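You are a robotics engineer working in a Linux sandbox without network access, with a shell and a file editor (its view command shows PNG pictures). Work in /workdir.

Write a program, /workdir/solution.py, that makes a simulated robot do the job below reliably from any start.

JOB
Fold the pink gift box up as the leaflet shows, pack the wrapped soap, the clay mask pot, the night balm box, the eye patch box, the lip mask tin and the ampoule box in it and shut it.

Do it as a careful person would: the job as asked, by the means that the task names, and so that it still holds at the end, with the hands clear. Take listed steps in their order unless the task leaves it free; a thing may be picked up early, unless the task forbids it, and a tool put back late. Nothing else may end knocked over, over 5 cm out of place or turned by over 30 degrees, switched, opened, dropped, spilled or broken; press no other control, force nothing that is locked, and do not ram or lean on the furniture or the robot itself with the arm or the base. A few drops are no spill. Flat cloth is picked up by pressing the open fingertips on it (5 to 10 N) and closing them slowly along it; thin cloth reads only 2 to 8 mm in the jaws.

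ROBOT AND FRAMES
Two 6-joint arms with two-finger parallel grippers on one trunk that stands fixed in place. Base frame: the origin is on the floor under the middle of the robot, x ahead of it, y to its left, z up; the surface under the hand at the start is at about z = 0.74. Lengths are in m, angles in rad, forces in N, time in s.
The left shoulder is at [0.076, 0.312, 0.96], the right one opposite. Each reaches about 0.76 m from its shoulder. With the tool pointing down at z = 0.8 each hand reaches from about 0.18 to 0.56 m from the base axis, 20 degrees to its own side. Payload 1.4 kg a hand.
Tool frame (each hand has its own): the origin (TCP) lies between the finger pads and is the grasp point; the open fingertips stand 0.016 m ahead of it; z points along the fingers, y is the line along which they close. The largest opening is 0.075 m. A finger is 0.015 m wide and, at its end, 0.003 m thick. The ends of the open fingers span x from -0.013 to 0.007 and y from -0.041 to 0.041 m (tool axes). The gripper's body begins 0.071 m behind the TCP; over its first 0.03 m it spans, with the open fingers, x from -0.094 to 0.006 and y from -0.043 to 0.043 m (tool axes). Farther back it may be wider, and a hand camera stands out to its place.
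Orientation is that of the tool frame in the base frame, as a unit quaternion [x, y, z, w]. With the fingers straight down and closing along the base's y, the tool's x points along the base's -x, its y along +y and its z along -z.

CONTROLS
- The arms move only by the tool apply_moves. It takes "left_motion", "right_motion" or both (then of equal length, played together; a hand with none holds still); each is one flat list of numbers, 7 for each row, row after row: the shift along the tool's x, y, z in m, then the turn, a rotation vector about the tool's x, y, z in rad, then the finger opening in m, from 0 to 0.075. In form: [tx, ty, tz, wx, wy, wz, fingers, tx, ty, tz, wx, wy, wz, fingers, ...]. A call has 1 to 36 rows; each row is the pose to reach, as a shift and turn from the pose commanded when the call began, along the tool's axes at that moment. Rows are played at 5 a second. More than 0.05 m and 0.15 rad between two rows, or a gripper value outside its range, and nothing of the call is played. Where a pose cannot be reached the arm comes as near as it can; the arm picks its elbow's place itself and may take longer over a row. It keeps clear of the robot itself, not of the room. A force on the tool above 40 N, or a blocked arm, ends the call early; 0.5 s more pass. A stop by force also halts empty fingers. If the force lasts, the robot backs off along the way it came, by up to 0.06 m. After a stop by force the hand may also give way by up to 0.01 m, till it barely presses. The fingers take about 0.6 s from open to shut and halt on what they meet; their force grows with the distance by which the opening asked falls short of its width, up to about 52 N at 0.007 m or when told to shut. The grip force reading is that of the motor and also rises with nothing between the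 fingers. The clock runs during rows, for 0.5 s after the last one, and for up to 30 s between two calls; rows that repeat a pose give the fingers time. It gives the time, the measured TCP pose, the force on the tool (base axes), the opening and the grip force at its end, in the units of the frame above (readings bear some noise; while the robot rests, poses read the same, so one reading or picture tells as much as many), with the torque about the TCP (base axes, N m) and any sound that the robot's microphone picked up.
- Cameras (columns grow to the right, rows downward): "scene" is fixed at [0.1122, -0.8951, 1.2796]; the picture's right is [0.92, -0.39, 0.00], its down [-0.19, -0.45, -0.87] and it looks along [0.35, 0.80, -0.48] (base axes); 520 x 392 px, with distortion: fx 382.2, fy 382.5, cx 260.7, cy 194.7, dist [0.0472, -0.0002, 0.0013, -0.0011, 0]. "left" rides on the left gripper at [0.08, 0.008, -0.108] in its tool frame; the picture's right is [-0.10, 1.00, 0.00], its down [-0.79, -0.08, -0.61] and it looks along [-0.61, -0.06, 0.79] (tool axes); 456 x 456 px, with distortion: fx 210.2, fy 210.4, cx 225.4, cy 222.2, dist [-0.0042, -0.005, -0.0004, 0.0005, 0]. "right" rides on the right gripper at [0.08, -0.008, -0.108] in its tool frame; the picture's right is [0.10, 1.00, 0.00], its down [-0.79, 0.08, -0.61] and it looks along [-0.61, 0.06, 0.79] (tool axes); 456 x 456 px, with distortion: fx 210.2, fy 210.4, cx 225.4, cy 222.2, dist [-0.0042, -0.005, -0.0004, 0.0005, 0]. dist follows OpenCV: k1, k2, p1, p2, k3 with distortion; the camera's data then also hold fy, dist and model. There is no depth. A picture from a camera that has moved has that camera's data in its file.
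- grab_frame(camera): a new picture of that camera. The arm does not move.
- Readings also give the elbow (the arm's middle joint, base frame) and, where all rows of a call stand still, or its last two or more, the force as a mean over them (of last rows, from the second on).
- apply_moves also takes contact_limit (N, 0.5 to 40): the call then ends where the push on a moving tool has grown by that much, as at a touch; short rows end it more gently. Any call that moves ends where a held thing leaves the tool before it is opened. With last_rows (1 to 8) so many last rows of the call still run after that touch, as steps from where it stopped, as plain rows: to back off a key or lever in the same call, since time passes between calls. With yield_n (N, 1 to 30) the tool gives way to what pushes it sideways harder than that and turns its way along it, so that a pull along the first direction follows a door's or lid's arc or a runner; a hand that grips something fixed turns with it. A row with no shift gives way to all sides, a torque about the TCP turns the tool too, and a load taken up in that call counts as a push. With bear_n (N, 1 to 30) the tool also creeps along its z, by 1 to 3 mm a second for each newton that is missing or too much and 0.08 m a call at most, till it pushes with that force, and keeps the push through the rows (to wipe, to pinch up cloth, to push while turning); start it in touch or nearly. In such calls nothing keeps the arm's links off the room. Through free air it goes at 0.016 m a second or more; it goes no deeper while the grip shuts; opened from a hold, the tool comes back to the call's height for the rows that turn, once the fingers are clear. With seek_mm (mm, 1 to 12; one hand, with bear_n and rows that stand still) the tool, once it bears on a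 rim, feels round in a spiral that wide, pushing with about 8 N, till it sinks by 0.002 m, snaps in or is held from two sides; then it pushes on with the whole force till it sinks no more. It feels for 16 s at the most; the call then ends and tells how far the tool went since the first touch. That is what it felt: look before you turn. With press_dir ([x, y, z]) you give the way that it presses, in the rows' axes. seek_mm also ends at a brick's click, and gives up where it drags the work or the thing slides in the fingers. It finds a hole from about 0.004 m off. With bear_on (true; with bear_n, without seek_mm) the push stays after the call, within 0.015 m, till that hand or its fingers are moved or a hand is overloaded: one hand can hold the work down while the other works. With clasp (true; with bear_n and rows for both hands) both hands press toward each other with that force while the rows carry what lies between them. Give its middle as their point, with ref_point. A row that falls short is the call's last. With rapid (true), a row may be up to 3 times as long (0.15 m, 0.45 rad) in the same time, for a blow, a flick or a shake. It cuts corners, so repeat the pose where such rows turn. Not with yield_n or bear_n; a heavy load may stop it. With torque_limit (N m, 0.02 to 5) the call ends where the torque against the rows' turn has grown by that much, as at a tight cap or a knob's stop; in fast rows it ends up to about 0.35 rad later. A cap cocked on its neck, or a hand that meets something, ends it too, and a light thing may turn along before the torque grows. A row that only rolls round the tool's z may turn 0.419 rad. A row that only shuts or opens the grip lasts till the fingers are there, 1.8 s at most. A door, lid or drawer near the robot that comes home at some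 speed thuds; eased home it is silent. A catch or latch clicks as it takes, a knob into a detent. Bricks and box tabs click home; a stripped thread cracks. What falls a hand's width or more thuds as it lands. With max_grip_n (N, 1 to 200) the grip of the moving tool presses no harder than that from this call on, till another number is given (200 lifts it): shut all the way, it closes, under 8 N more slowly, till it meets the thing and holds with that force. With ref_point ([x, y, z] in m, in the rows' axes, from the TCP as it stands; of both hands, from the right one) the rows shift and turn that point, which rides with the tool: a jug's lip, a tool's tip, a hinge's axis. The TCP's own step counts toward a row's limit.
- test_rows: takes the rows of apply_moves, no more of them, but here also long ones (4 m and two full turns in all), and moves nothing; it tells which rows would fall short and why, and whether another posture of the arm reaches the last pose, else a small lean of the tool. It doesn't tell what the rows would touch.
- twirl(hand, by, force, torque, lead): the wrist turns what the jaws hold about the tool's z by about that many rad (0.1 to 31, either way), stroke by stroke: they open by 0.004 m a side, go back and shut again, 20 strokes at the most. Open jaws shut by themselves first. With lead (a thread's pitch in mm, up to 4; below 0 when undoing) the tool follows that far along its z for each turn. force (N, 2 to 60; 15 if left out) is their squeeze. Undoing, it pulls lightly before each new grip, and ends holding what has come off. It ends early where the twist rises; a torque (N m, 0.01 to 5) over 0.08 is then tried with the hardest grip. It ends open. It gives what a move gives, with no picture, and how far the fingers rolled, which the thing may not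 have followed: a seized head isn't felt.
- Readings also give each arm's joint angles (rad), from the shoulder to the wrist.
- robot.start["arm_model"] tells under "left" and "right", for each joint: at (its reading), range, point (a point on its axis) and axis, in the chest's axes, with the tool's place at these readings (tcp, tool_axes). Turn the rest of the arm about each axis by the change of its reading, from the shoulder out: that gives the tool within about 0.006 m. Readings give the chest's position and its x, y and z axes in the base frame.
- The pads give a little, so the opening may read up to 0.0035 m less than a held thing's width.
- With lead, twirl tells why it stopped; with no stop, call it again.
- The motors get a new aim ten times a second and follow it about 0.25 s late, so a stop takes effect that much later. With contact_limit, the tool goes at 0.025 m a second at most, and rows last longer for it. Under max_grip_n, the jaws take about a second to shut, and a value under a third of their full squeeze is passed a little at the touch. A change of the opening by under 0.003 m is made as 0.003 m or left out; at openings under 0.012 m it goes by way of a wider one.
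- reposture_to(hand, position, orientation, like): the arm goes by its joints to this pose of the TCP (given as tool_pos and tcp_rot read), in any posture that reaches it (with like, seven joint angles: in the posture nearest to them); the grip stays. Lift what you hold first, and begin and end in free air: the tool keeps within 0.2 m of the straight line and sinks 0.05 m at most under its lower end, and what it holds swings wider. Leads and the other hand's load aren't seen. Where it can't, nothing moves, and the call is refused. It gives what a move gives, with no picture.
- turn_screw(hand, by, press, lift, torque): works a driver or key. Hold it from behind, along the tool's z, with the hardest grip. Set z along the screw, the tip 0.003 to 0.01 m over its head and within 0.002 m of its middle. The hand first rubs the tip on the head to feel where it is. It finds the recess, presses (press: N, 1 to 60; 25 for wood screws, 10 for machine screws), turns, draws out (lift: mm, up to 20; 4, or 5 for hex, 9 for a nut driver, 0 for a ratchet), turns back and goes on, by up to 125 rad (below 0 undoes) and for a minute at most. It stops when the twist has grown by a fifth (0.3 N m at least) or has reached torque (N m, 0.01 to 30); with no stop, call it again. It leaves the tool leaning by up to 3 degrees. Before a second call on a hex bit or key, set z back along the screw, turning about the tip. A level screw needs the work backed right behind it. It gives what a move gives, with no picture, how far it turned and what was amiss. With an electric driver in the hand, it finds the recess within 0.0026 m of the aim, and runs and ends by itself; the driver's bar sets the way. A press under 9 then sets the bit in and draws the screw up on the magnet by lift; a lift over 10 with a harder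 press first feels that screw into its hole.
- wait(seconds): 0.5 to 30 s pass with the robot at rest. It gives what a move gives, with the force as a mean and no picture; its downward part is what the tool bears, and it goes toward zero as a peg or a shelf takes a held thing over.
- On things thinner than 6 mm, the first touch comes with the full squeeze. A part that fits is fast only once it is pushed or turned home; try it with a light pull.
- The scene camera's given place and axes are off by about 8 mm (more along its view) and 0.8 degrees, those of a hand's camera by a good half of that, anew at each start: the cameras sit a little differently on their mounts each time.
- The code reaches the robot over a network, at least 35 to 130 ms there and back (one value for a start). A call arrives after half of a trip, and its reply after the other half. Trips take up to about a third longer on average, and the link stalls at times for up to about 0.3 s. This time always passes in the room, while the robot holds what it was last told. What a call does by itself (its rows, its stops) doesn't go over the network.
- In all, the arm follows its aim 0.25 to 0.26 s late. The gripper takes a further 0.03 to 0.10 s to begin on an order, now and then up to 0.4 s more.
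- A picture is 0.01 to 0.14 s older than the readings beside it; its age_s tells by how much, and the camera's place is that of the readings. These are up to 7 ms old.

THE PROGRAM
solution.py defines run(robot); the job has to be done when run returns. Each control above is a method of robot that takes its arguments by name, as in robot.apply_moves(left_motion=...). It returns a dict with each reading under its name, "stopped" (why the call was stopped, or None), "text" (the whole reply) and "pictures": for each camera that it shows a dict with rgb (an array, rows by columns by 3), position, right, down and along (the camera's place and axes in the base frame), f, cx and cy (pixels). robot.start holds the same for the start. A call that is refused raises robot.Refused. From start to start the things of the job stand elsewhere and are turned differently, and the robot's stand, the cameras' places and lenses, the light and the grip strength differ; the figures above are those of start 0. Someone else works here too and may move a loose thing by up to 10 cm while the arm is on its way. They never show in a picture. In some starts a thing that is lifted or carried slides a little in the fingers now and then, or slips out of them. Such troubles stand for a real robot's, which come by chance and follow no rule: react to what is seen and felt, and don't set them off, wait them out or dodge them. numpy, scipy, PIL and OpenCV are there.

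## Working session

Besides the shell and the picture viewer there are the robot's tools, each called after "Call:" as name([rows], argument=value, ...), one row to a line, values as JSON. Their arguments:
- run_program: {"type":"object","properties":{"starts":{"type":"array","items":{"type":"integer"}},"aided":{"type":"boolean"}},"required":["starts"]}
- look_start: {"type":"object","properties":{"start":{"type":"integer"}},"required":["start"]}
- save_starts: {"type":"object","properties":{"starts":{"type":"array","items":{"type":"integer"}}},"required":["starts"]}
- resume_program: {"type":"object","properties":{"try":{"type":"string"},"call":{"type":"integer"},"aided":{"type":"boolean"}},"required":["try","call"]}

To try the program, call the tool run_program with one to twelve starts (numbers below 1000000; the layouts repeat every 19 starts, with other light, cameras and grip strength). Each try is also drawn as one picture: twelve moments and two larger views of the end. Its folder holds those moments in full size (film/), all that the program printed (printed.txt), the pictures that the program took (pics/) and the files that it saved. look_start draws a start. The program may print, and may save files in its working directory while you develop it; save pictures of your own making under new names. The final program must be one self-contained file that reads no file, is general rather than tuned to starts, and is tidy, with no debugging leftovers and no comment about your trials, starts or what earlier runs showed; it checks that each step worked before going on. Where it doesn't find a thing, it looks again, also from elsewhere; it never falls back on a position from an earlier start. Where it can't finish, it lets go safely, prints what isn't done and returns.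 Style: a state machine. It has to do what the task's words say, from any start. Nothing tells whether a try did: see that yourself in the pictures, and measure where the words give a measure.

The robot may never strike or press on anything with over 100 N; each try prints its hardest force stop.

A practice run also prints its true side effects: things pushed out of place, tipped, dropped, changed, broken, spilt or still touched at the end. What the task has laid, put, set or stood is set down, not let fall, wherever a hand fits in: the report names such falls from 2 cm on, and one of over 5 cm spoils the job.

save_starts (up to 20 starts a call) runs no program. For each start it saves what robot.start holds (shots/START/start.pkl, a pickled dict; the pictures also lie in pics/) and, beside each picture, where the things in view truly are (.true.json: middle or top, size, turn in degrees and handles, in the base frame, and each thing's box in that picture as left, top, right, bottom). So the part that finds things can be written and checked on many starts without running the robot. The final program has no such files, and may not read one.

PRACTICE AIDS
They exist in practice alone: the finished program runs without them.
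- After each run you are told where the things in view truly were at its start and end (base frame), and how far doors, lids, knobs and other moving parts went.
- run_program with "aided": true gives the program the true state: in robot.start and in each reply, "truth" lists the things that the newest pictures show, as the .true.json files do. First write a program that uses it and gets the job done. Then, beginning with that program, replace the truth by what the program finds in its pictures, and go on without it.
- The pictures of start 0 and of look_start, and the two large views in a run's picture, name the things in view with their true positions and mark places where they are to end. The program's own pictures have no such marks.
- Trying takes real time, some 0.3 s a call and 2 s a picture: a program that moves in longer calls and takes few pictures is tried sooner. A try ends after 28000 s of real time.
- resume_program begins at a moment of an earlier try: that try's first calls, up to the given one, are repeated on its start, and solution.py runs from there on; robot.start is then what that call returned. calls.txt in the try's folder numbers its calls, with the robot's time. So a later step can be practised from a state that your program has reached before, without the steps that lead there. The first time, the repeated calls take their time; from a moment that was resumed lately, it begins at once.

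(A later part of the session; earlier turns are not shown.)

```bash
cd /workdir; cat dev/p9_pack.py
```

```text
# ---------------------------------------------------------------- packing

PINCH = np.array([-0.001, 0.0, 0.009])  # where the pads hold a thing, tool frame
CARRY = 0.075                           # height at which things are carried
FLOOR = TABLE + 0.0025                  # things stand about that high, on table, card or tray
INSIDE = np.array([0.087, 0.065])       # half of the floor that the lid's wings and flap leave free
FRONT = 0.055                           # things are aimed no nearer to where the flap comes down
WOODS = (0.12, -0.33), (0.27, -0.43)    # tints of the table and the tray
CARDS = (0.38, 0.03), (0.48, 0.06)      # of the card, in the light and in the shade
GREY = (-0.06, -0.09)
GOODS = (("lip mask tin", (42, 42, 18), (0.95, 0.08), (0, 30)),     # size, tint, place in the box
         ("eye patch box", (56, 44, 20), (-0.32, 0.45), (55, -32)),
         ("clay mask pot", (46, 46, 22), GREY, (-56, 30)),
         ("wrapped soap", (60, 42, 22), (0.21, -1.05), (-55, -32)),
         ("night balm box", (46, 46, 22), (0.28, 0.45), (56, 30)),
         ("ampoule box", (60, 34, 18), (-0.45, -0.45), (0, -32)))


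class Item:
    """A thing to pack. Its poses are those of the middle of its bottom."""

    def __init__(self, rig, name, size, tint, slot):
        self.rig, self.name, self.size, self.tint = rig, name, np.array(size) / 1000, tint
        self.slot, self.is_round = np.array(slot) / 1000, name.endswith(("tin", "pot"))
        self.period = 15 if self.is_round else 90 if size[0] == size[1] else 180    # of its looks
        self.spot = self.seat = None        # where it was last seen: outside, or in the box
        self.first = None                   # where it was first seen
        self.lost, self.packed, self.misses = True, False, 0
        self.relayed = set()                # the kinds of grip that it has been laid over for
        corners = np.array([[1, 1, 0], [-1, 1, 0], [-1, -1, 0], [1, -1, 0]])
        ring = ([heading(a) for a in range(0, 360, 12)] if self.is_round
                else np.linspace(corners, np.roll(corners, 1, 0), 10).reshape(-1, 3))
        self.rim = (np.array(ring) / 2 + UP) * self.size
        self.skin = np.vstack([self.rim, self.rim * [1, 1, 0]])

    @property
    def place(self):
        return self.spot if self.seat is None else self.rig.place @ self.seat

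    @place.setter
    def place(self, T):
        seat = inverse(self.rig.place) @ T
        self.spot, self.seat = (None, seat) if (np.abs(seat[:2, 3]) < INSIDE).all() else (T, None)
        self.lost, self.first = False, T if self.first is None else self.first

    def votes(self, view):
        """For each pixel, from 1 where it has this thing's tint to -1 where it has another. Grey
        may be the gloss on any of them, and card is expected only about the box."""
        def off(*tints):
            return np.min([np.hypot(*np.moveaxis(view.tint - np.float32(tint), -1, 0))
                           for tint in tints], 0)
        rival = off(*WOODS, *[tint for _, _, tint, _ in GOODS if tint not in (self.tint, GREY)])
        bare = copy.copy(view)
        bare.free = np.full(rival.shape, not self.lost, np.uint8)
        for polygon in np.split(self.rig.box.corners(), CORNER_SPLITS):
            bare.hide(polygon, 12)
        rival = np.where(bare.free, rival, np.minimum(rival, off(*CARDS)))
        return np.clip((rival - off(self.tint)) / 0.12 + 0.3, -1, 1) * view.free

    def patch(self, view, votes):
        """The point of the table where a patch of its tint and of about its size is."""
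        flat = view.read(votes + 1, view.project(GRID + self.size[2] * UP)) - 1
        _, labels, stats, _ = cv2.connectedComponentsWithStats(opened(flat > 0.2, 2))
        flat[stats[labels, cv2.CC_STAT_AREA] > 5 * self.size[0] * self.size[1] / CELL ** 2] = -1
        score, room = 2 * cv2.blur(flat, (7, 7)) - cv2.blur(flat, (17, 17)), self.rig.room
        score -= 9 * ((room.inside < 0.015) | (room.leaflet < 0.04 * self.is_round))
        if not self.lost:
            score -= 10 * np.maximum(np.linalg.norm(GRID - self.place[:3, 3], axis=-1) - 0.11, 0)
        return GRID[np.unravel_index(np.argmax(score), score.shape)]

    def sight(self, view):
        """Where a picture shows it, or None. Its outline holds all of its tint, and its top has
        that tint more surely than its sides, which may be dark."""
        votes = self.votes(view)
        tinted, other, first = np.maximum(votes, 0), np.minimum(votes, 0), self.patch(view, votes)
        sides = 0.15 if self.is_round else 0.33
        whole, top = tinted + sides * other, (1 - 2 * sides) * other

        def outline(state, points):
            pixels = view.project(carry(places(*state), points + FLOOR * UP))
            return cv2.convexHull(np.int32(8 * np.clip(pixels, -200, 700)))

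        def within(state, points, image):
            mask = cv2.fillConvexPoly(np.zeros(image.shape, np.uint8), outline(state, points), 1,
                                      shift=3)
            return cv2.mean(image, mask)[0] * cv2.countNonZero(mask)

        def merit(state):
            return within(state, self.skin, whole) + within(state, self.rim, top)

        def climb(state, steps, moves):
            for step in steps:
                for _ in range(8):
                    state, before = max(state + step * np.vstack([0 * state, moves, -moves]),
                                        key=merit), state
                    if (state == before).all():
                        break
            return state
        moves = np.diag([1, 1, 30 * (not self.is_round)])
        yaw = 0.0 if self.lost else math.atan2(*self.place[1::-1, 0])
        turns = sorted(np.radians(np.arange(-72, 91, 18)), key=abs)[:self.period // 18 or 1]
        state = max((climb(np.r_[first[:2], yaw + by], (0.005, 0.002), moves[:2]) for by in turns),
                    key=merit)
        state = climb(state, (0.002, 0.001, 0.0005), moves)
        shown = within(state, self.rim, view.free)
        ring, foreign = (np.diff([within(state, self.skin * [grown, grown, 1], image)
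                                  for grown in (1.15, 1.7)])[0] for image in (view.free, -other))
        if (shown > 0.65 * cv2.contourArea(outline(state, self.rim)) / 64 + 10
                and merit(state) > 0.45 * shown and foreign > 0.8 * max(ring, 0.8 * shown)):
            return places(*state) @ pose(p=FLOOR * UP)
        return None

    def notice(self, view, sought):
        """Keep where a hand's picture shows it, from near by and from above; tell if it does.
        A lost thing is taken for seen only about a point where things are sought."""
        T = None if self.lost and sought is None else self.sight(view)
        if T is None:
            return False
        way = view.pose[:3, 3] - T[:3, 3]
        if unit(way)[2] < 0.47 or (np.linalg.norm(T[:3, 3] - sought) > 0.17 if self.lost
                                   else np.linalg.norm(way) > 0.32):
            return False
        if not self.packed or apart(T, self.place)[0] < 0.03:
            self.place = T
        return True

    def grips(self):
        """The ways to take it from above; far off, the hand leans and takes its near end. Grips
        of one kind hold it alike."""
        found = []
        for degrees in range(0, 360, min(self.period, 90)):
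            for pitch, near in ((0, 0), (10, 0), (20, 0), (30, 0), (37, 0), (40, 0.01), (43, 0.014)):
                if not (near and self.is_round):
                    width = self.size[int(degrees % 180 == 0)]
                    T = tool_at(near * heading(degrees) + (0.013 + 0.0001 * pitch) * UP,
                                upright(degrees, pitch), PINCH)
                    over = shifted(T, (CARRY - 0.005) * UP + 0.0005 * pitch * heading(degrees))
                    cost = (0.05 * pitch + 0.15 * max(pitch - 20, 0) * (1 + self.is_round)
                            + 50 * (width - self.size[1]))
                    short = pose(p=-(0.0007 + 0.00016 * pitch) * heading(degrees))  # a leaning hand overshoots
                    found += [Way(arm, [T, over], cost, width=width, puts=short @ [T, over],
                                  kind=(arm, pitch, degrees % self.period))
                              for arm in self.rig.arms.values()]
        return found

    def best_seat(self, points):
        """Where it is to stand in the box: near its own place, clear of the walls and of some
        points of other things, or else on top of them."""
        half = self.size[1::-1] / 2
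        u, v = np.meshgrid(np.arange(-0.07, 0.071, 0.002), np.arange(-0.046, FRONT - half[1], 0.002))
        middles = np.c_[u.ravel(), v.ravel()]
        off = np.abs(points[:, :2] - middles[:, None])
        gaps = np.linalg.norm(off, axis=-1) - half[0] if self.is_round else (off - half).max(-1)
        gap = np.minimum(gaps.min(1, initial=1), (INSIDE - half - np.abs(middles)).min(1) + 0.003)
        cost = np.linalg.norm(middles - self.slot, axis=1) + 3 * np.maximum(0.007 - gap, 0)
        best = np.argmin(cost + (gap < 0.002))
        return pose(turn(UP, math.pi / 2), [*middles[best], FLOOR] if gap[best] >= 0.002
                    else [*self.slot, FLOOR + 0.022])


def crowding(grip, T, points, play):
    """What speaks against a grip on a thing at some place, with points of other things round it."""
    poses = [blend(*(T @ grip.poses), t) for t in (0.0, 0.25, 0.5, 1.0)]
    near = [touches(poses, min(grip.width + play, OPEN), points, margin)
            for margin in (0.0, 0.003, 0.006)]
    return np.inf if near[0] else 2.0 * near[1] + 1.0 * near[2]


class Packer:
    """Brings the goods into the box."""

    def __init__(self, rig):
        self.rig, self.items = rig, [Item(rig, *details) for details in GOODS]

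    def behold(self, arm, item, sought=None):
        """Look at the things from where a hand is, and tell whether one of them is seen."""
        view = self.rig.view(arm.hand)
        return {each: each.notice(view, sought) for each in self.items}[item]

    def search(self, item):
        """Look for a thing where it was, where the scene camera shows it and the other lost
        ones, and all round."""
        rig = self.rig
        rig.withdraw()
        scene = rig.view("scene")
        guesses = {each: each.sight(scene) for each in self.items if each.lost}
        crowd = [T[:3, 3] for T in [*guesses.values(), *self.first_places] if T is not None]
        middle = np.median(crowd or [rig.place[:3, 3]], 0)
        likely = [T[:3, 3] for T in (item.place, guesses[item]) if T is not None]
        likely.insert(len(likely) if self.first_places else 0, middle)
        table = GRID[::28, ::28][(rig.room.inside > 0.03)[::28, ::28]]
        table = table[np.argsort(np.linalg.norm(table - middle, axis=1))]
        for point in [*likely, *table[table[:, 0] < 0.72][:10]]:
            arm = rig.left if point[1] > -0.15 else rig.right
            point = np.r_[point[:2] + rig.dice.normal(0, 0.01, 2), TABLE]
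            rig.face(arm, point, arm.goal)
            if self.behold(arm, item, point):
                return
        raise Trouble(f"the {item.name} isn't in sight")

    @property
    def first_places(self):
        return [each.first for each in self.items if each.first is not None]

    def rims(self, item):
        """Points of the box and of all things but one."""
        return np.vstack([self.rig.box.rims()] + [carry(each.place, each.skin) for each in self.items
                                                  if each is not item and not each.lost])

    def plan(self, item):
        """A grip to take a thing with, and one to put it in the box at the origin, with the box
        standing within its reach. It gives None where there is no such pair."""
        rig, grips, rims, takes = self.rig, item.grips(), self.rims(item), {}
        for grip in grips:
            if grip.reached(item.place[None], -0.008)[0]:
                takes[grip] = (grip.price(item.place) + crowding(grip, item.place, rims, 0.016)
                               + sum(cost * (not grip.reached(item.place[None], spare)[0])
                                     for spare, cost in ((0.008, 2), (0.0, 12)))
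                               + rig.dice.uniform(0, 1.5 * item.misses))
        takes = {grip: takes[grip] for grip in sorted(takes, key=takes.get) if takes[grip] < np.inf}
        if not takes:
            return None
        least, spots = min(takes.values()), self.spots(rims)
        leaves = np.array([grip.reached(spots, 0.008) for grip in takes])
        spots, leaves = spots[leaves.any(0)], leaves[:, leaves.any(0)]
        direct = {grip.kind: takes[grip] - least for grip in reversed(takes)}
        costs = {}
        for grip in grips:
            firsts = itertools.compress(takes.values(), leaves[:, grip.reached(spots, 0.012)].any(1))
            costs[grip.kind] = min(costs.get(grip.kind, np.inf), 6 + next(firsts, np.inf) - least)
        rims = carry(inverse(rig.place), rims)
        seat = item.best_seat(rims[(np.abs(rims[:, :2]) < INSIDE).all(1) & (rims[:, 2] < FLOOR + 0.025)])
        puts = [Way(grip.arm, seat @ grip.puts, kind=grip.kind, width=grip.width, seat=seat,
                    cost=grip.cost + crowding(grip, seat, rims, 0.004) + rig.dice.uniform(0, item.misses)
                    + (costs | direct)[grip.kind]) for grip in grips]
        before = rig.place
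        while True:
            team = rig.station([put for put in puts if put.cost < np.inf
                                and (put.kind in direct or put.kind not in item.relayed)])
            if not team or apart(before, rig.place)[0] > 0:
                return None
            kind = team[0].kind
            if kind in direct:
                return next(grip for grip in takes if grip.kind == kind), team[0]
            item.relayed.add(kind)
            if relay := self.layover(item, takes, spots, [grip for grip in grips if grip.kind == kind]):
                return relay

    def spots(self, rims):
        """Poses for laying a thing over: on the table, or where another one has been taken from."""
        firsts = np.array(self.first_places)[:, :3, 3]
        table = self.rig.room.spots()
        table = table[(cdist(table, firsts).min(1) > 0.12) & (cdist(table, rims[::3]).min(1) > 0.07)]
        free = np.vstack([table, firsts[cdist(firsts, rims).min(1) > 0.045]])
        T = places(free[:, :1], free[:, 1:2], np.radians(np.arange(0, 360, 20)))
        T[..., 2, 3] = free[:, 2:]
        return T.reshape(-1, 4, 4)

    def layover(self, item, takes, spots, laters):
        """A grip, and the nearest of some spots where it can leave a thing for one of some others."""
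        rims = self.rims(item)
        spots = spots[np.argsort(np.linalg.norm(spots[:, :3, 3] - item.place[:3, 3], axis=1))]
        able = np.array([later.reached(spots, 0.012) for later in laters]).T
        for grip in takes:
            for k in np.flatnonzero(grip.reached(spots, 0.008) & able.any(1))[:200]:
                T = spots[k]
                if crowding(grip, T, rims, 0.026) == 0 and any(
                        crowding(later, T, rims, 0.02) < 2 for later in itertools.compress(laters, able[k])):
                    return grip, Way(grip.arm, T @ grip.poses, width=grip.width, seat=None, spot=T)
        return None

    def take(self, item, grip):
        """Lift a thing, after looking at it from over it and from close by. It gives the hand's
        poses there, or None if the thing has to be approached anew."""
        arm, opening, seen = grip.arm, min(grip.width + 0.022, OPEN), False
        self.rig.reach(arm, item.place @ grip.poses[1], opening)
        for height in (0.4, 0.0):
            before = item.place
            seen |= self.behold(arm, item)
            shift, angle = apart(before, item.place)
            if shift > 0.025 or angle > 0.35 or not (seen or height):
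                item.lost, item.misses = not seen, item.misses + 1
                return arm.move(before @ grip.poses[1])
            T, over = item.place @ grip.poses
            arm.move(blend(T, over, height), step=0.012 + 0.03 * height, hold=1)
            arm.settle(0.0015 if height else 0.004)
        arm.move(width=0, hold=2, max_grip_n=10)
        if abs(arm.get("gripper_width") - grip.width + 0.001) > 0.005:
            item.misses += 1
            arm.move(width=opening, hold=2, max_grip_n=200)
            return arm.move(over)
        arm.laden = True
        arm.move(blend(T, over, 0.3), over, step=0.02)
        return T, over

    @staticmethod
    def set_down(arm, T, over, width):
        arm.move(blend(T, over, 0.4), step=0.025, hold=1)
        arm.settle()
        arm.move(T, step=0.012, hold=1)
        if arm.tool()[2, 3] > T[2, 3] + 0.012:
            raise Trouble("something is in the way of setting down")
        arm.laden, held = False, arm.get("gripper_width")
        for play in (0.006, 0.012):
            arm.move(width=max(width - 0.001, held) + play, hold=2, max_grip_n=200)
            if arm.get("gripper_width") > held + 0.004:
                break
        arm.move(blend(T, over, 0.3), over, step=0.02)

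    def deliver(self, item, put):
        rig, arm = self.rig, put.arm
        rig.reach(arm, put.poses[1] if put.seat is None else rig.place @ put.poses[1], 0.0)
        if put.seat is None:
            self.set_down(arm, *put.poses, put.width)
            item.place = put.spot
        else:
            rig.glance(arm)
            self.set_down(arm, *rig.place @ put.poses, put.width)
            item.place, item.packed = rig.place @ put.seat, True
        self.behold(arm, item)

    def fetch(self, item, grip, put):
        """Carry a thing; if that fails, it is put back."""
        rig, arm, origin = self.rig, grip.arm, None
        try:
            origin = self.take(item, grip)
            if origin:
                self.deliver(item, put)
        except Trouble as trouble:
            item.misses += 1
            if origin and arm.laden and not isinstance(trouble, Slip):
                rig.reach(arm, origin[1], 0.0)
                self.set_down(arm, *origin, grip.width)
            item.lost = not item.packed
            raise

    def step(self):
        """Do the next thing; it tells when all is packed."""
        waiting = [item for item in self.items if not item.packed]
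        for item in sorted(waiting, key=lambda item: (not item.lost, item.seat is None, item.misses // 3)):
            if item.lost:
                return self.search(item)
            before = self.rig.place
            plan = self.plan(item)
            if plan:
                return self.fetch(item, *plan)
            if apart(before, self.rig.place)[0] > 0:
                return False
            if item.seat is not None:
                item.packed = True
                return False
        for item in waiting:
            item.lost, item.misses, item.relayed = True, item.misses + 1, set()
        if waiting:
            raise Trouble(f"the {waiting[0].name} can't be brought to the box")
        return True
```

```bash
cd /workdir; cat dev/p6_rig.py
```

```text
# ---------------------------------------------------------------- looking and making room

SPOTS = (("lid", -0.2), ("floor", -0.04), ("floor", 0.04), ("front", 0.1), ("inner", 0.165))
TIPS = ((0, 0), (18, 0), (34, 0), (-20, 0), (0, 18), (0, -18), (0, 34), (0, -34), (25, 25), (25, -25))
GAZE = np.array([0.024, 0.0, 0.156])    # middle of what a hand's camera sees best, tool frame


def heading(degrees):
    return np.array([math.cos(math.radians(degrees)), math.sin(math.radians(degrees)), 0.0])


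def upright(degrees, tip_forward=0.0, tip_aside=0.0):
    """Fingers down with the camera side towards a heading, or tipped away from the camera,
    or to its side."""
    return axes(-UP, heading(degrees)) @ rot_exp(np.radians([tip_aside, -tip_forward, 0.0]))


def places(x, y, yaw):
    """Motions on the table, as an array of poses."""
    x, y, yaw = np.broadcast_arrays(x, y, yaw)
    T = np.tile(np.eye(4), x.shape + (1, 1))
    T[..., 0, 0], T[..., 0, 1], T[..., 0, 3] = np.cos(yaw), -np.sin(yaw), x
    T[..., 1, 0], T[..., 1, 1], T[..., 1, 3] = np.sin(yaw), np.cos(yaw), y
    return T


class Way:
    """A way of doing a step: the arm, its farthest poses for the box at the origin, what speaks
    against it, and whatever else the step needs."""
    elbow = 0.0                         # how far the elbow has to be bent at the first pose
    point = None                        # where it presses the box on the table
    own = beside = slice(None)          # the poses of its own and of the other arm that meet

    def __init__(self, arm, poses, cost=0.0, **details):
        self.arm, self.poses, self.cost = arm, np.array(poses), cost
        self.__dict__.update(details)

    def reached(self, T, spare):
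        """For each of some places of the box, whether the arm reaches all of the poses."""
        good = self.arm.kin.solve(T @ self.poses[0])[:, 2] > self.elbow + 8 * spare
        if self.point is not None:
            good &= self.arm.rig.room.bears(T, [self.point], 0.02 + self.width / 2)
        for target in self.poses:
            good[good] = self.arm.reaches(T[good] @ target, spare)
        return good

    def price(self, T):
        return self.cost + 0.3 * self.arm.effort(T @ self.poses[0])


class Rig:
    """The robot with its newest reading, and what it knows of the box and the table."""

    def __init__(self, robot):
        self.robot, self.reading, self.heard = robot, dict(robot.start), ""
        self.estimate, self.room = Estimate(), None
        self.unseen = None                  # the arm and the stroke whose outcome isn't seen yet
        self.tries, self.dice = collections.Counter(), np.random.default_rng(0)
        self.arms = {hand: Arm(self, hand) for hand in HANDS}
        self.left, self.right = self.arms.values()

    def call(self, name, **arguments):
        reply = getattr(self.robot, name)(**arguments)
        self.reading, self.heard = self.reading | reply, self.heard + (reply.get("heard") or "")
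        return reply

    def picture(self, camera):
        return self.call("grab_frame", camera=camera)["pictures"][camera]

    @property
    def box(self):
        return self.estimate.box

    @property
    def place(self):
        """Motion from the box at the origin to where it stands."""
        return places(*self.estimate.mean[:3])

    @property
    def model(self):
        """The box as it is folded now, at the origin."""
        return self.box.moved(0, 0, 0)

    def view(self, camera):
        picture = self.picture(camera)
        view = View(picture) if camera == "scene" else self.arms[camera].view(picture)
        view.correct(view.gain @ self.estimate.mean[ERRORS[camera]])
        for hand in set(HANDS) - {camera}:
            self.arms[hand].hide(view)
        return view

    def face(self, arm, point, avoid=None):
        """Bring a hand's camera over a point, or as near to that as it gets."""
        inward = unit((arm.kin.base - point) * [1, 1, 0])
        ways = [(degrees, tip, back) for degrees in range(0, 360, 15) for tip in (0, 15, 30)
                for back in (0, 0.05, 0.1, 0.15, -0.05)]
        poses = np.array([tool_at(point + back * inward, upright(degrees, tip), GAZE)
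                          for degrees, tip, back in ways])
        cost = arm.effort(poses) + [0.02 * tip + 20 * abs(back) for _, tip, back in ways]
        if avoid is not None:
            cost += 5 * np.maximum(poses[:, :3, 0] @ avoid[:3, 0], 0)
        self.reach(arm, poses[np.argmin(cost + 100 * ~arm.reaches(poses))])

    def look(self, arm, at=(0.0, 0.0), groups=()):
        """Look at the box from over a point of it, and from elsewhere if that doesn't do."""
        self.estimate.loosen(0.01, *CREASES)
        if abs(arm.other.goal[1, 3] - self.box.y) < 0.3:
            self.park(arm.other)
        for attempt in range(4):
            self.face(arm, carry(self.box.frame(), [*at, 0.0]), arm.goal if attempt else None)
            views = [self.view(arm.hand), self.view("scene")]
            if attempt > 1:
                self.estimate.find(views[1])
            if self.estimate.update_widely(views, groups, 0.53 - 0.02 * attempt):
                return
            self.estimate.disturb(0.02)
        raise Trouble("the box isn't seen as expected")

    def glance(self, arm, groups=()):
        """From where a hand is about to work, make sure of where the box stands."""
        before = self.place
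        self.estimate.disturb(0.004)
        seen = self.estimate.update([self.view(arm.hand), self.view("scene")], groups, 0.43)
        shift, angle = apart(before, self.place)
        if not seen or shift > 0.02 or angle > 0.15:
            raise Trouble("the box isn't where it was")

    def review(self):
        """See what the last stroke has done."""
        if self.unseen:
            arm, stroke = self.unseen
            self.estimate.disturb(0.008)
            self.estimate.loosen(0.07, *[name for name in CREASES if any(
                self.estimate.angle(crease) > 5 for crease in lineage(name)[:-1])])
            self.look(arm, stroke.watched, stroke.outcomes)
            self.unseen = None

    def holds(self, spots=SPOTS, later=(), width=0.0):
        """The ways to press on the box with the fingertips, where it lies on the table, clear
        of its panels as they are now and as they will be folded later."""
        model, found = self.model, []
        rims, frames = np.vstack([model.folded(f).rims() for f in ({}, *later)]), model.frames()
        tips = [tip for tip in TIPS if not (width and tip[1])]
        for (name, v), u in itertools.product(spots, (0.0, -0.05, 0.05)):
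            if carry(frames[name], [u, v, 0.0])[2] > TABLE + 0.006:
                continue
            point = np.array([u, v, TABLE + CARD])
            for degrees, tip in itertools.product(range(0, 360, 20), tips):
                T = tool_at(point, upright(degrees, *tip))
                if not touches([shifted(T, k * UP) for k in (0, 0.02, 0.04)], width, rims, 0.009):
                    asked = shifted(T, -0.04 * T[:3, 2] * [1, 1, 0])    # as the wrist gives way
                    found += [Way(arm, [T, shifted(T, 0.08 * UP), asked], point=point, width=width,
                                  cost=0.06 * math.hypot(*tip) + 10 * abs(u), own=slice(0, 3, 2))
                              for arm in self.arms.values()]
        return found

    def team(self, ways, helps, T, spare, limit):
        """For a place of the box, the best of some ways of doing a step and the best of each group
        of ways for the other hand to help, if less than a limit speaks against the whole."""
        best, helpers = None, {}
        for way in sorted(ways, key=lambda way: way.cost):
            price, team, other = way.price(T), [way], way.arm.other
            for n, group in enumerate(helps):
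                if price >= limit:
                    break
                if (other, n) not in helpers:
                    poses = T @ np.array([each.poses for each in group])
                    good = (np.array([each.arm is other for each in group])
                            & (self.room.at(self.room.inside, poses[:, 0, :3, 3]) > 0.025 + spare))
                    good[good] = other.reaches(poses[good], spare).all(1)
                    helpers[other, n] = ([*itertools.compress(group, good)],
                                         other.kin.balls(poses[good, group[0].own]))
                group, balls = helpers[other, n]
                if not group:
                    price = np.inf
                    break
                gaps = arms_apart(way.arm.kin.balls(T @ way.poses[group[0].beside]), balls)
                costs = np.where(gaps > 0.006 + spare / 2, 250 * np.maximum(0.03 - gaps, 0)
                                 + [each.cost for each in group], np.inf)
                price, team = price + costs.min(), team + [group[int(np.argmin(costs))]]
            if price < limit:
                limit, best = price, team
        return limit, best

    def choose(self, ways, helps, footing, goals, fares, spare, limit=np.inf):
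        """Of some places of the box, in the order of what it costs to get there, the best one for
        a step: what speaks against it, the place, and the ways to work there."""
        T, best = places(*goals.T), (limit, None, None)
        able = (np.array([way.reached(T, spare) for way in ways]) & self.room.bears(T, footing, spare)
                & (self.room.leeway(self.model, T) > 0.008 + spare))
        found = 0
        for k in np.flatnonzero(able.any(0))[:400]:
            if fares[k] + 2 > best[0] or found > 60:
                break
            price, team = self.team([*itertools.compress(ways, able[:, k])], helps, T[k], spare,
                                    best[0] - fares[k])
            best = (price + fares[k], goals[k], team) if team else best
            found += best[0] < np.inf
        return best

    def station(self, ways, helps=(), footing=(), unrest=0.0):
        """See to it that the box stands where one of some ways of doing a step is in reach,
        together with one way of each group of helps, and with the points of footing over the
        table; unrest speaks against its present place. It gives the best ways, or None."""
        for _ in range(5 if ways and all(helps) else 0):
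            now = self.estimate.mean[:3].copy()
            price, _, team = min((self.choose(ways, helps, footing, now[None], [unrest + fare], spare)
                                  for spare, fare in ((0.008, 0), (0.0, 3))), key=lambda best: best[0])
            for spare, step in ((0.016, 0.03), (0.008, 0.02), (0.003, 0.013)):
                shifts = np.array(np.meshgrid(*[step * scale * np.arange(-count, count + 1) for
                                                scale, count in ((1, 9), (1.5, 8), (8, 5))]))
                shifts = shifts.reshape(3, -1).T
                fares = 3 + 15 * np.linalg.norm(shifts * [1, 1, 0.2], axis=1)
                order = np.argsort(fares)[1:]
                order = order[fares[order] + 2 < price]
                order = order[self.room.passable(self.model, now, shifts[order])]
                goal = self.choose(ways, helps, footing, now + shifts[order], fares[order], spare,
                                   price)[1]
                if goal is not None:
                    break
            if goal is None:
                return team
            self.slide(goal)
            unrest = 0.0
        return None

    def fly(self, arm, T, width=OPEN, height=0.1):
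        """Bring a hand to a pose in free air, as high as it takes to pass over the box."""
        rims = self.box.rims()
        for height in np.arange(height, 0.24, 0.04):
            since, over = arm.lifted(arm.goal, height), arm.lifted(T, height)
            if not touches(arm.route(over, since)[1:-1] or [over], OPEN, rims, 0.015):
                break
        arm.rise(height)
        arm.travel(over, width)
        if over is not T:
            arm.move(T)

    def park(self, arm):
        """Bring a hand to where it waits, and the other one too if that is in its way."""
        if arm.free_to(arm.berth):
            self.fly(arm, arm.berth)
        else:
            self.withdraw()

    def withdraw(self):
        """Bring both hands to where they wait, from wherever they are."""
        for arm in [self.left, self.right] * 8:
            if apart(arm.goal, arm.berth)[0] > 0.001:
                with contextlib.suppress(Halt):
                    if carry(arm.goal, TIP)[2] > TABLE + 0.08 and arm.free_to(arm.berth):
                        self.fly(arm, arm.berth)
                        continue
                with contextlib.suppress(Halt):
                    arm.back_out()

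    def clear_for(self, arm, poses):
        """Take the other hand out of the way of one that is to go to some poses."""
        over = [arm.lifted(T, 0.1) for T in (arm.goal, poses[0])]
        if arm.gap(over + arm.route(poses[0]) + list(poses)) < 0.025:
            self.park(arm.other)

    def reach(self, arm, T, width=OPEN):
        """Bring a hand to a pose over the box."""
        self.clear_for(arm, [T])
        self.fly(arm, T, width, 0.07)

    def join(self, arm, T, width):
        """Bring a hand to a pose over the box, round the other one, which holds the box."""
        arm.rise(0.1)
        enough = min(0.015, arm.gap([T]) - 0.002, arm.gap([arm.goal]) - 0.002)
        away = unit((arm.kin.base - arm.other.kin.base) + (T - arm.other.goal)[:3, 3] * [3, 3, 0])
        shifts = [far * turn(UP, angle) @ away + up * UP for far in (0.06, 0.12, 0.18)
                  for up in (0.02, 0.08) for angle in (0.0, 0.8, -0.8)]
        detours = [[]] + [[shifted(T, way)] for way in shifts] + [
            [shifted(arm.goal, way), shifted(T, way)] for way in shifts] + [[arm.berth]]
        for stops in detours:
            legs = zip([*stops, T], [arm.goal, *stops])
            if all(arm.reaches(end) and arm.gap(arm.route(end, since)) > enough
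                   for end, since in legs):
                break
        for stop in (*stops, T):
            arm.travel(stop, width)

    def pin(self, hold, force=12.0):
        """Press the box on the table, or take it by a side."""
        arm, (T, over) = hold.arm, self.place @ hold.poses[:2]
        if hold.point is None:
            self.reach(arm, over, 0.04)
            arm.move(T, step=0.02, hold=1)
            arm.settle(0.003)
            arm.move(width=0, hold=2, max_grip_n=20)
        else:
            self.reach(arm, over, hold.width)
            arm.bear(T, carry(self.place, hold.point), force)
            if T[2, 2] < -0.99:
                arm.feel(TIP, TABLE + CARD)

    def unpin(self, hold):
        if hold.point is None:
            hold.arm.move(width=0.04, hold=1, max_grip_n=200)
        else:
            hold.arm.lift_off()
        over = shifted(hold.arm.goal, 0.065 * UP)
        if hold.arm.gap([over]) > 0.008:
            hold.arm.move(over)
        else:
            self.withdraw()

    def let_go(self):
        """After a mishap, open both hands a little and bring them back to where they wait."""
        for arm in self.arms.values():
            arm.goal, arm.trim, arm.laden = arm.tool(), np.zeros(3), False
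            with contextlib.suppress(Halt):
                arm.move(width=min(arm.get("gripper_width") + 0.02, OPEN), hold=2, max_grip_n=200)
        self.withdraw()

    def handles(self, later=()):
        """The ways to take the box by a side that stands, clear of its other panels as they are
        now and as they will be folded later."""
        model, found = self.model, []
        for name in ("near", "far"):
            angle = math.degrees(model.folds[name])
            own = [panel for panel in PANELS if name in lineage(panel)]
            rims = np.vstack([model.folded(folds).rims(*own) for folds in ({}, *later)])
            for side, pitch, along in itertools.product(
                    (1, -1) if angle > 70 else (), (0, 18, -18, 35, -35), (0.0, 0.025, -0.025)):
                crease = Crease(model, name, along)
                T = tool_at(crease.at(crease.length - 0.02, angle), crease.grip(angle, side, pitch))
                poses = [T, shifted(T, 0.07 * UP)]
                if (not touches(poses, 0.04, rims, 0.009)
                        and along * (T[:3, 0] @ crease.axis) > -0.001):
                    found += [Way(arm, poses, 0.03 * abs(pitch) + 10 * abs(along))
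                              for arm in self.arms.values()]
        return found

    def slide(self, goal):
        """Move the box on the table, as far towards a goal as one hand gets."""
        if self.estimate.angle("back") + self.estimate.angle("lid") > 125:
            raise Trouble("the lid is in the way of moving the box")
        now = self.estimate.mean[:3].copy()
        stops = np.linspace(now, goal, int(np.linalg.norm((goal - now) * [1, 1, 0.2]) / 0.012) + 2)
        path, handles = places(*stops.T), self.handles()
        ways = handles or self.holds([("floor", 0.0), ("lid", -0.17)], width=OPEN)
        counts = [np.cumprod(way.reached(path, 0.0)).sum() for way in ways]
        count, way = max(zip(counts, ways), key=lambda item: (item[0], -item[1].price(path[0])),
                         default=(0, None))
        if count < 2:
            raise Trouble("the box is out of reach")
        self.clear_for(way.arm, path[[0, count // 2, count - 1]] @ way.poses[1])
        (self.haul if handles else self.drag)(way, path[:count])
        self.estimate.mean[:3] = stops[count - 1]
        self.estimate.disturb(0.015)
        self.look(way.arm)

    def haul(self, handle, path):
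        """Move the box by a side."""
        self.pin(handle)
        handle.arm.move(*path @ shifted(handle.poses[0], 0.002 * UP), hold=1)
        handle.arm.settle(0.003)
        self.unpin(handle)

    def drag(self, hold, path):
        """Move the box with the open fingertips pressed on it."""
        arm, point, T = hold.arm, hold.point, hold.poses[0]
        self.pin(hold, 13.0)
        for _ in range(3):              # tip the hand till both fingers bear, so that the box turns along
            lean = np.dot(arm.get("ft_torque"), arm.tool()[:3, 0])
            if abs(lean) < 0.3:
                break
            T = twisted(T, np.r_[0, 0, 0, 0.03 * np.sign(lean) * T[:3, 0]], point)
            arm.move(arm.pressing(path[0] @ T, carry(path[0], point), 13 * UP), hold=1)
            arm.keep(None, 13)
        way = carry(path[-1], point) - carry(path[0], point)
        friction = -4 * way / (np.linalg.norm(way) + 0.01)
        for part in np.array_split(path, len(path) // 8 + 1):
            arm.move(*[arm.pressing(P @ T, carry(P, point), 13 * UP + friction) for P in part])
            arm.keep(part[-1] @ T, 13)
        for _ in range(3):
            if apart(path[-1] @ T, arm.tool())[0] > 0.006:
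                arm.move(hold=1)
                arm.keep(path[-1] @ T, 13)
        arm.lift_off()
```

```bash
cd /workdir; sed -n 1,140p dev/p7_fold.py; echo ......; grep -n "^class \|^def " dev/p7_fold.py dev/p8_wall.py
```

```text
# ---------------------------------------------------------------- strokes

PAD = 0.003                             # thickness of a fingertip
SQUEEZE = 10.0                          # N with which it holds the edge
PRESS = 19.0                            # N with which the claw stands on the card
PULL = 5.0                              # N with which it draws the edge towards the crease


def raised(box, name):
    """The angle at which a panel's edge stands over its crease."""
    return math.degrees(box.folds[name] + (box.folds["top"] if name == "inner" else 0))


def edge_crease(box, name, aside):
    """A panel's crease, at the place where a hand takes its edge: between ears or wings, that is
    a little aside, to make room for the palm."""
    return Crease(box, name, aside if name in ("inner", "flap")
                  else -0.015 * PANELS[name].axis[1] * ("wing" in name))


def kinds_of(leans, pitches):
    """Ways to hold a hand at a crease and what speaks against them: its side, lean and pitch."""
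    return {(side, lean, pitch): 0.2 * abs(lean - leans[0]) + 0.1 * abs(pitch)
            for side in (1, -1) for lean in leans for pitch in pitches}


class Stroke:
    """A hand's work on the box. hover gives the pose and the opening from which it begins, poses
    its farthest poses, and play does it. Afterwards the box is looked at from over the watched
    point, where each group of outcomes lists the ways that some creases may stand."""
    footing = [(0.0, 0.0, 0.0)]         # points that have to be over the table
    elbow = 0.0
    stay = 0.0                          # what speaks against moving the box for it
    watched, outcomes = (0.0, 0.0), ()

    def expect(self, name, low, high):
        """The stroke leaves a crease between two angles."""
        panel = PANELS[name]
        self.watched = panel.hinge[:2] * [0.33, 0.85]
        self.outcomes = [choices(3.0, **{name: (low, high)})]


def perform(rig, plan, kinds, pins=None, aids=None, arms=None):
    """Make the best of some kinds of a stroke that plan gives for a box and a kind. Meanwhile the
    other hand holds the box down by one of the pins, and helps by one of the aids, if any are
    given. It tells whether there was room for that."""
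    strokes = {kind: plan(rig.model, *kind) for kind in kinds}
    ways = [Way(arm, stroke.poses(), kinds[kind], kind=kind, elbow=stroke.elbow)
            for kind, stroke in strokes.items() for arm in arms or rig.arms.values()]
    groups, stroke = [group for group in (pins, aids) if group is not None], strokes[ways[0].kind]
    deed = (type(stroke).__name__, *stroke.outcomes[0][0])
    unrest = max(rig.tries[deed] - 1, 0)
    for way in itertools.chain(ways, *groups):          # what keeps failing is tried in other ways
        way.cost += min(2 * unrest, 8) * rig.dice.random()
    team = rig.station(ways, groups, stroke.footing, 1.5 * unrest - stroke.stay)
    rig.tries[deed] += 2                                # a stroke that breaks off counts double
    if not team:
        return False
    way, *helps = team
    arm, stroke = way.arm, plan(rig.box, *way.kind)
    rig.unseen = arm, stroke
    if pins:
        rig.pin(helps[0], 15.0)
        rig.join(arm, *stroke.hover())
    else:
        rig.clear_for(arm, rig.place @ way.poses)
        rig.reach(arm, *stroke.hover())
    rig.glance(arm)
    plan(rig.box, *way.kind).play(arm, *helps[1 if pins else 0:])
    if pins:
        rig.unpin(helps[0])
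    rig.tries[deed] -= 1
    return True


class Claw(Stroke):
    """The hand as a claw for a panel that lies flat: one fingertip stands on the card inside the
    crease, and the other takes the panel's edge by friction and brings it up as the hand rolls."""

    def __init__(self, box, name, side, pitch, roll, elbow):
        self.crease = edge_crease(box, name, side * (0.025 + 0.001 * pitch))
        self.side, self.pitch, self.roll, self.elbow = side, pitch, roll, elbow
        self.inset, self.flat = OPEN - self.crease.length - 0.009, raised(box, name) < 5
        self.footing = [self.crease.at(-0.03, 0), self.crease.at(self.crease.length + 0.015, 0)]
        self.rims = box.rims(*[panel for panel in PANELS if {name, panel} <= {*lineage(panel)}
                               or panel in lineage(name)])
        self.expect(name, 0, raised(box, name) + 40)

    def sole(self, width, share):
        """A point between the inner fingertip (share 0) and the outer one (1), tool frame."""
        return np.array([0.0015 - 0.0055 * np.sign(self.pitch),
                         self.side * (width / 2 + PAD) * (1 - 2 * share), 0.016])

    def pose(self, roll, width=OPEN, share=0.0, place=None):
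        if place is None:
            place = self.crease.at(-self.inset - PAD, 0)
        return tool_at(place, self.crease.grip(90 + roll, self.side, self.pitch),
                       self.sole(width, share))

    def hover(self):
        return shifted(self.pose(0), 0.07 * UP), OPEN

    def poses(self):
        return [self.pose(0), self.hover()[0], self.pose(self.roll, 0.06)]

    def fits(self, roll):
        """Whether the hand keeps clear of the other panels."""
        return not touches([self.pose(0), self.pose(roll, 0.06)], 0.07, self.rims, 0.005)

    def press(self, arm, rolls, share, opening=None, force=PRESS, pull=0.0, **options):
        """Roll about the point that the hand stands on, wherever that has got to."""
        now = arm.get("gripper_width")
        place = carry(arm.tool(), self.sole(now, share))
        arm.move(*[arm.pressing(self.pose(roll, opening or now, share, place), place,
                                force * UP + pull * min(roll / 25, 1) * (self.crease.out + 0.5 * UP))
                   for roll in rolls], turn_step=0.149, **options)
        arm.keep(None, force)

    def bite(self, arm):
        """Close till the fingers stall on the edge."""
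        for over in (-0.002, -0.006, -0.01):
            arm.move(width=self.inset + self.crease.length + over, hold=2, max_grip_n=25)
            if arm.get("grip_force") > 9:
                break

    def play(self, arm):
        last = max(r for r in range(self.roll, 49)
                   if r == self.roll or self.fits(r) and arm.reaches(self.pose(r, 0.06)))
        inward = unit((arm.kin.base - self.crease.point) * [1, 1, 0]) @ self.crease.out
        roll = (-1.0 if self.flat else 1.7) + inward                        # the arm gives way
        arm.touch(self.pose(roll))
        arm.trim = np.zeros(3)
        self.press(arm, [roll], 0.4 * self.flat)
        arm.feel(self.sole(OPEN, 0), TABLE + CARD)
        self.bite(arm)
        self.press(arm, [roll + 6], 0, width=self.crease.length - 0.002, max_grip_n=SQUEEZE)
        self.press(arm, np.linspace(roll + 6, last, 7)[1:], 0,
                   pull=np.interp(inward, [-0.85, -0.5, 0.5], [0.0, 0.8 * PULL, PULL]))
......
dev/p7_fold.py:11:def raised(box, name):
dev/p7_fold.py:16:def edge_crease(box, name, aside):
dev/p7_fold.py:23:def kinds_of(leans, pitches):
dev/p7_fold.py:29:class Stroke:
dev/p7_fold.py:45:def perform(rig, plan, kinds, pins=None, aids=None, arms=None):
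dev/p7_fold.py:78:class Claw(Stroke):
dev/p7_fold.py:150:def claw_up(rig, name):
dev/p7_fold.py:160:class Pinch(Stroke):
dev/p7_fold.py:211:def swing_up(rig, name, *lasts):
dev/p7_fold.py:219:class Clamp(Stroke):
dev/p7_fold.py:261:def clamp_down(rig, name):
dev/p7_fold.py:267:class Scoop(Stroke):
dev/p7_fold.py:319:def scoop_side(rig, name):
dev/p8_wall.py:8:class Fork(Stroke):
dev/p8_wall.py:46:def fork_ear(rig, name):
dev/p8_wall.py:51:class Squeeze(Stroke):
dev/p8_wall.py:88:def squeeze_ear(rig, name):
dev/p8_wall.py:94:def back_pins(rig):
dev/p8_wall.py:98:def scoop_inner(rig):
dev/p8_wall.py:103:def strip(wall, bend, radius):
dev/p8_wall.py:109:class Lift(Stroke):
dev/p8_wall.py:149:def lift_front(rig):
dev/p8_wall.py:153:def latched(rig):
dev/p8_wall.py:158:class Tuck(Stroke):
dev/p8_wall.py:247:def ridge_presses(rig):
dev/p8_wall.py:258:def tuck_front(rig):
dev/p8_wall.py:271:class Hoist(Stroke):
dev/p8_wall.py:304:def hoist_back(rig):
dev/p8_wall.py:312:class Tap(Stroke):
dev/p8_wall.py:337:def tap_wing(rig, name):
dev/p8_wall.py:345:class Nudge:
dev/p8_wall.py:366:class Shut(Stroke):
dev/p8_wall.py:471:def shut_lid(rig):
```

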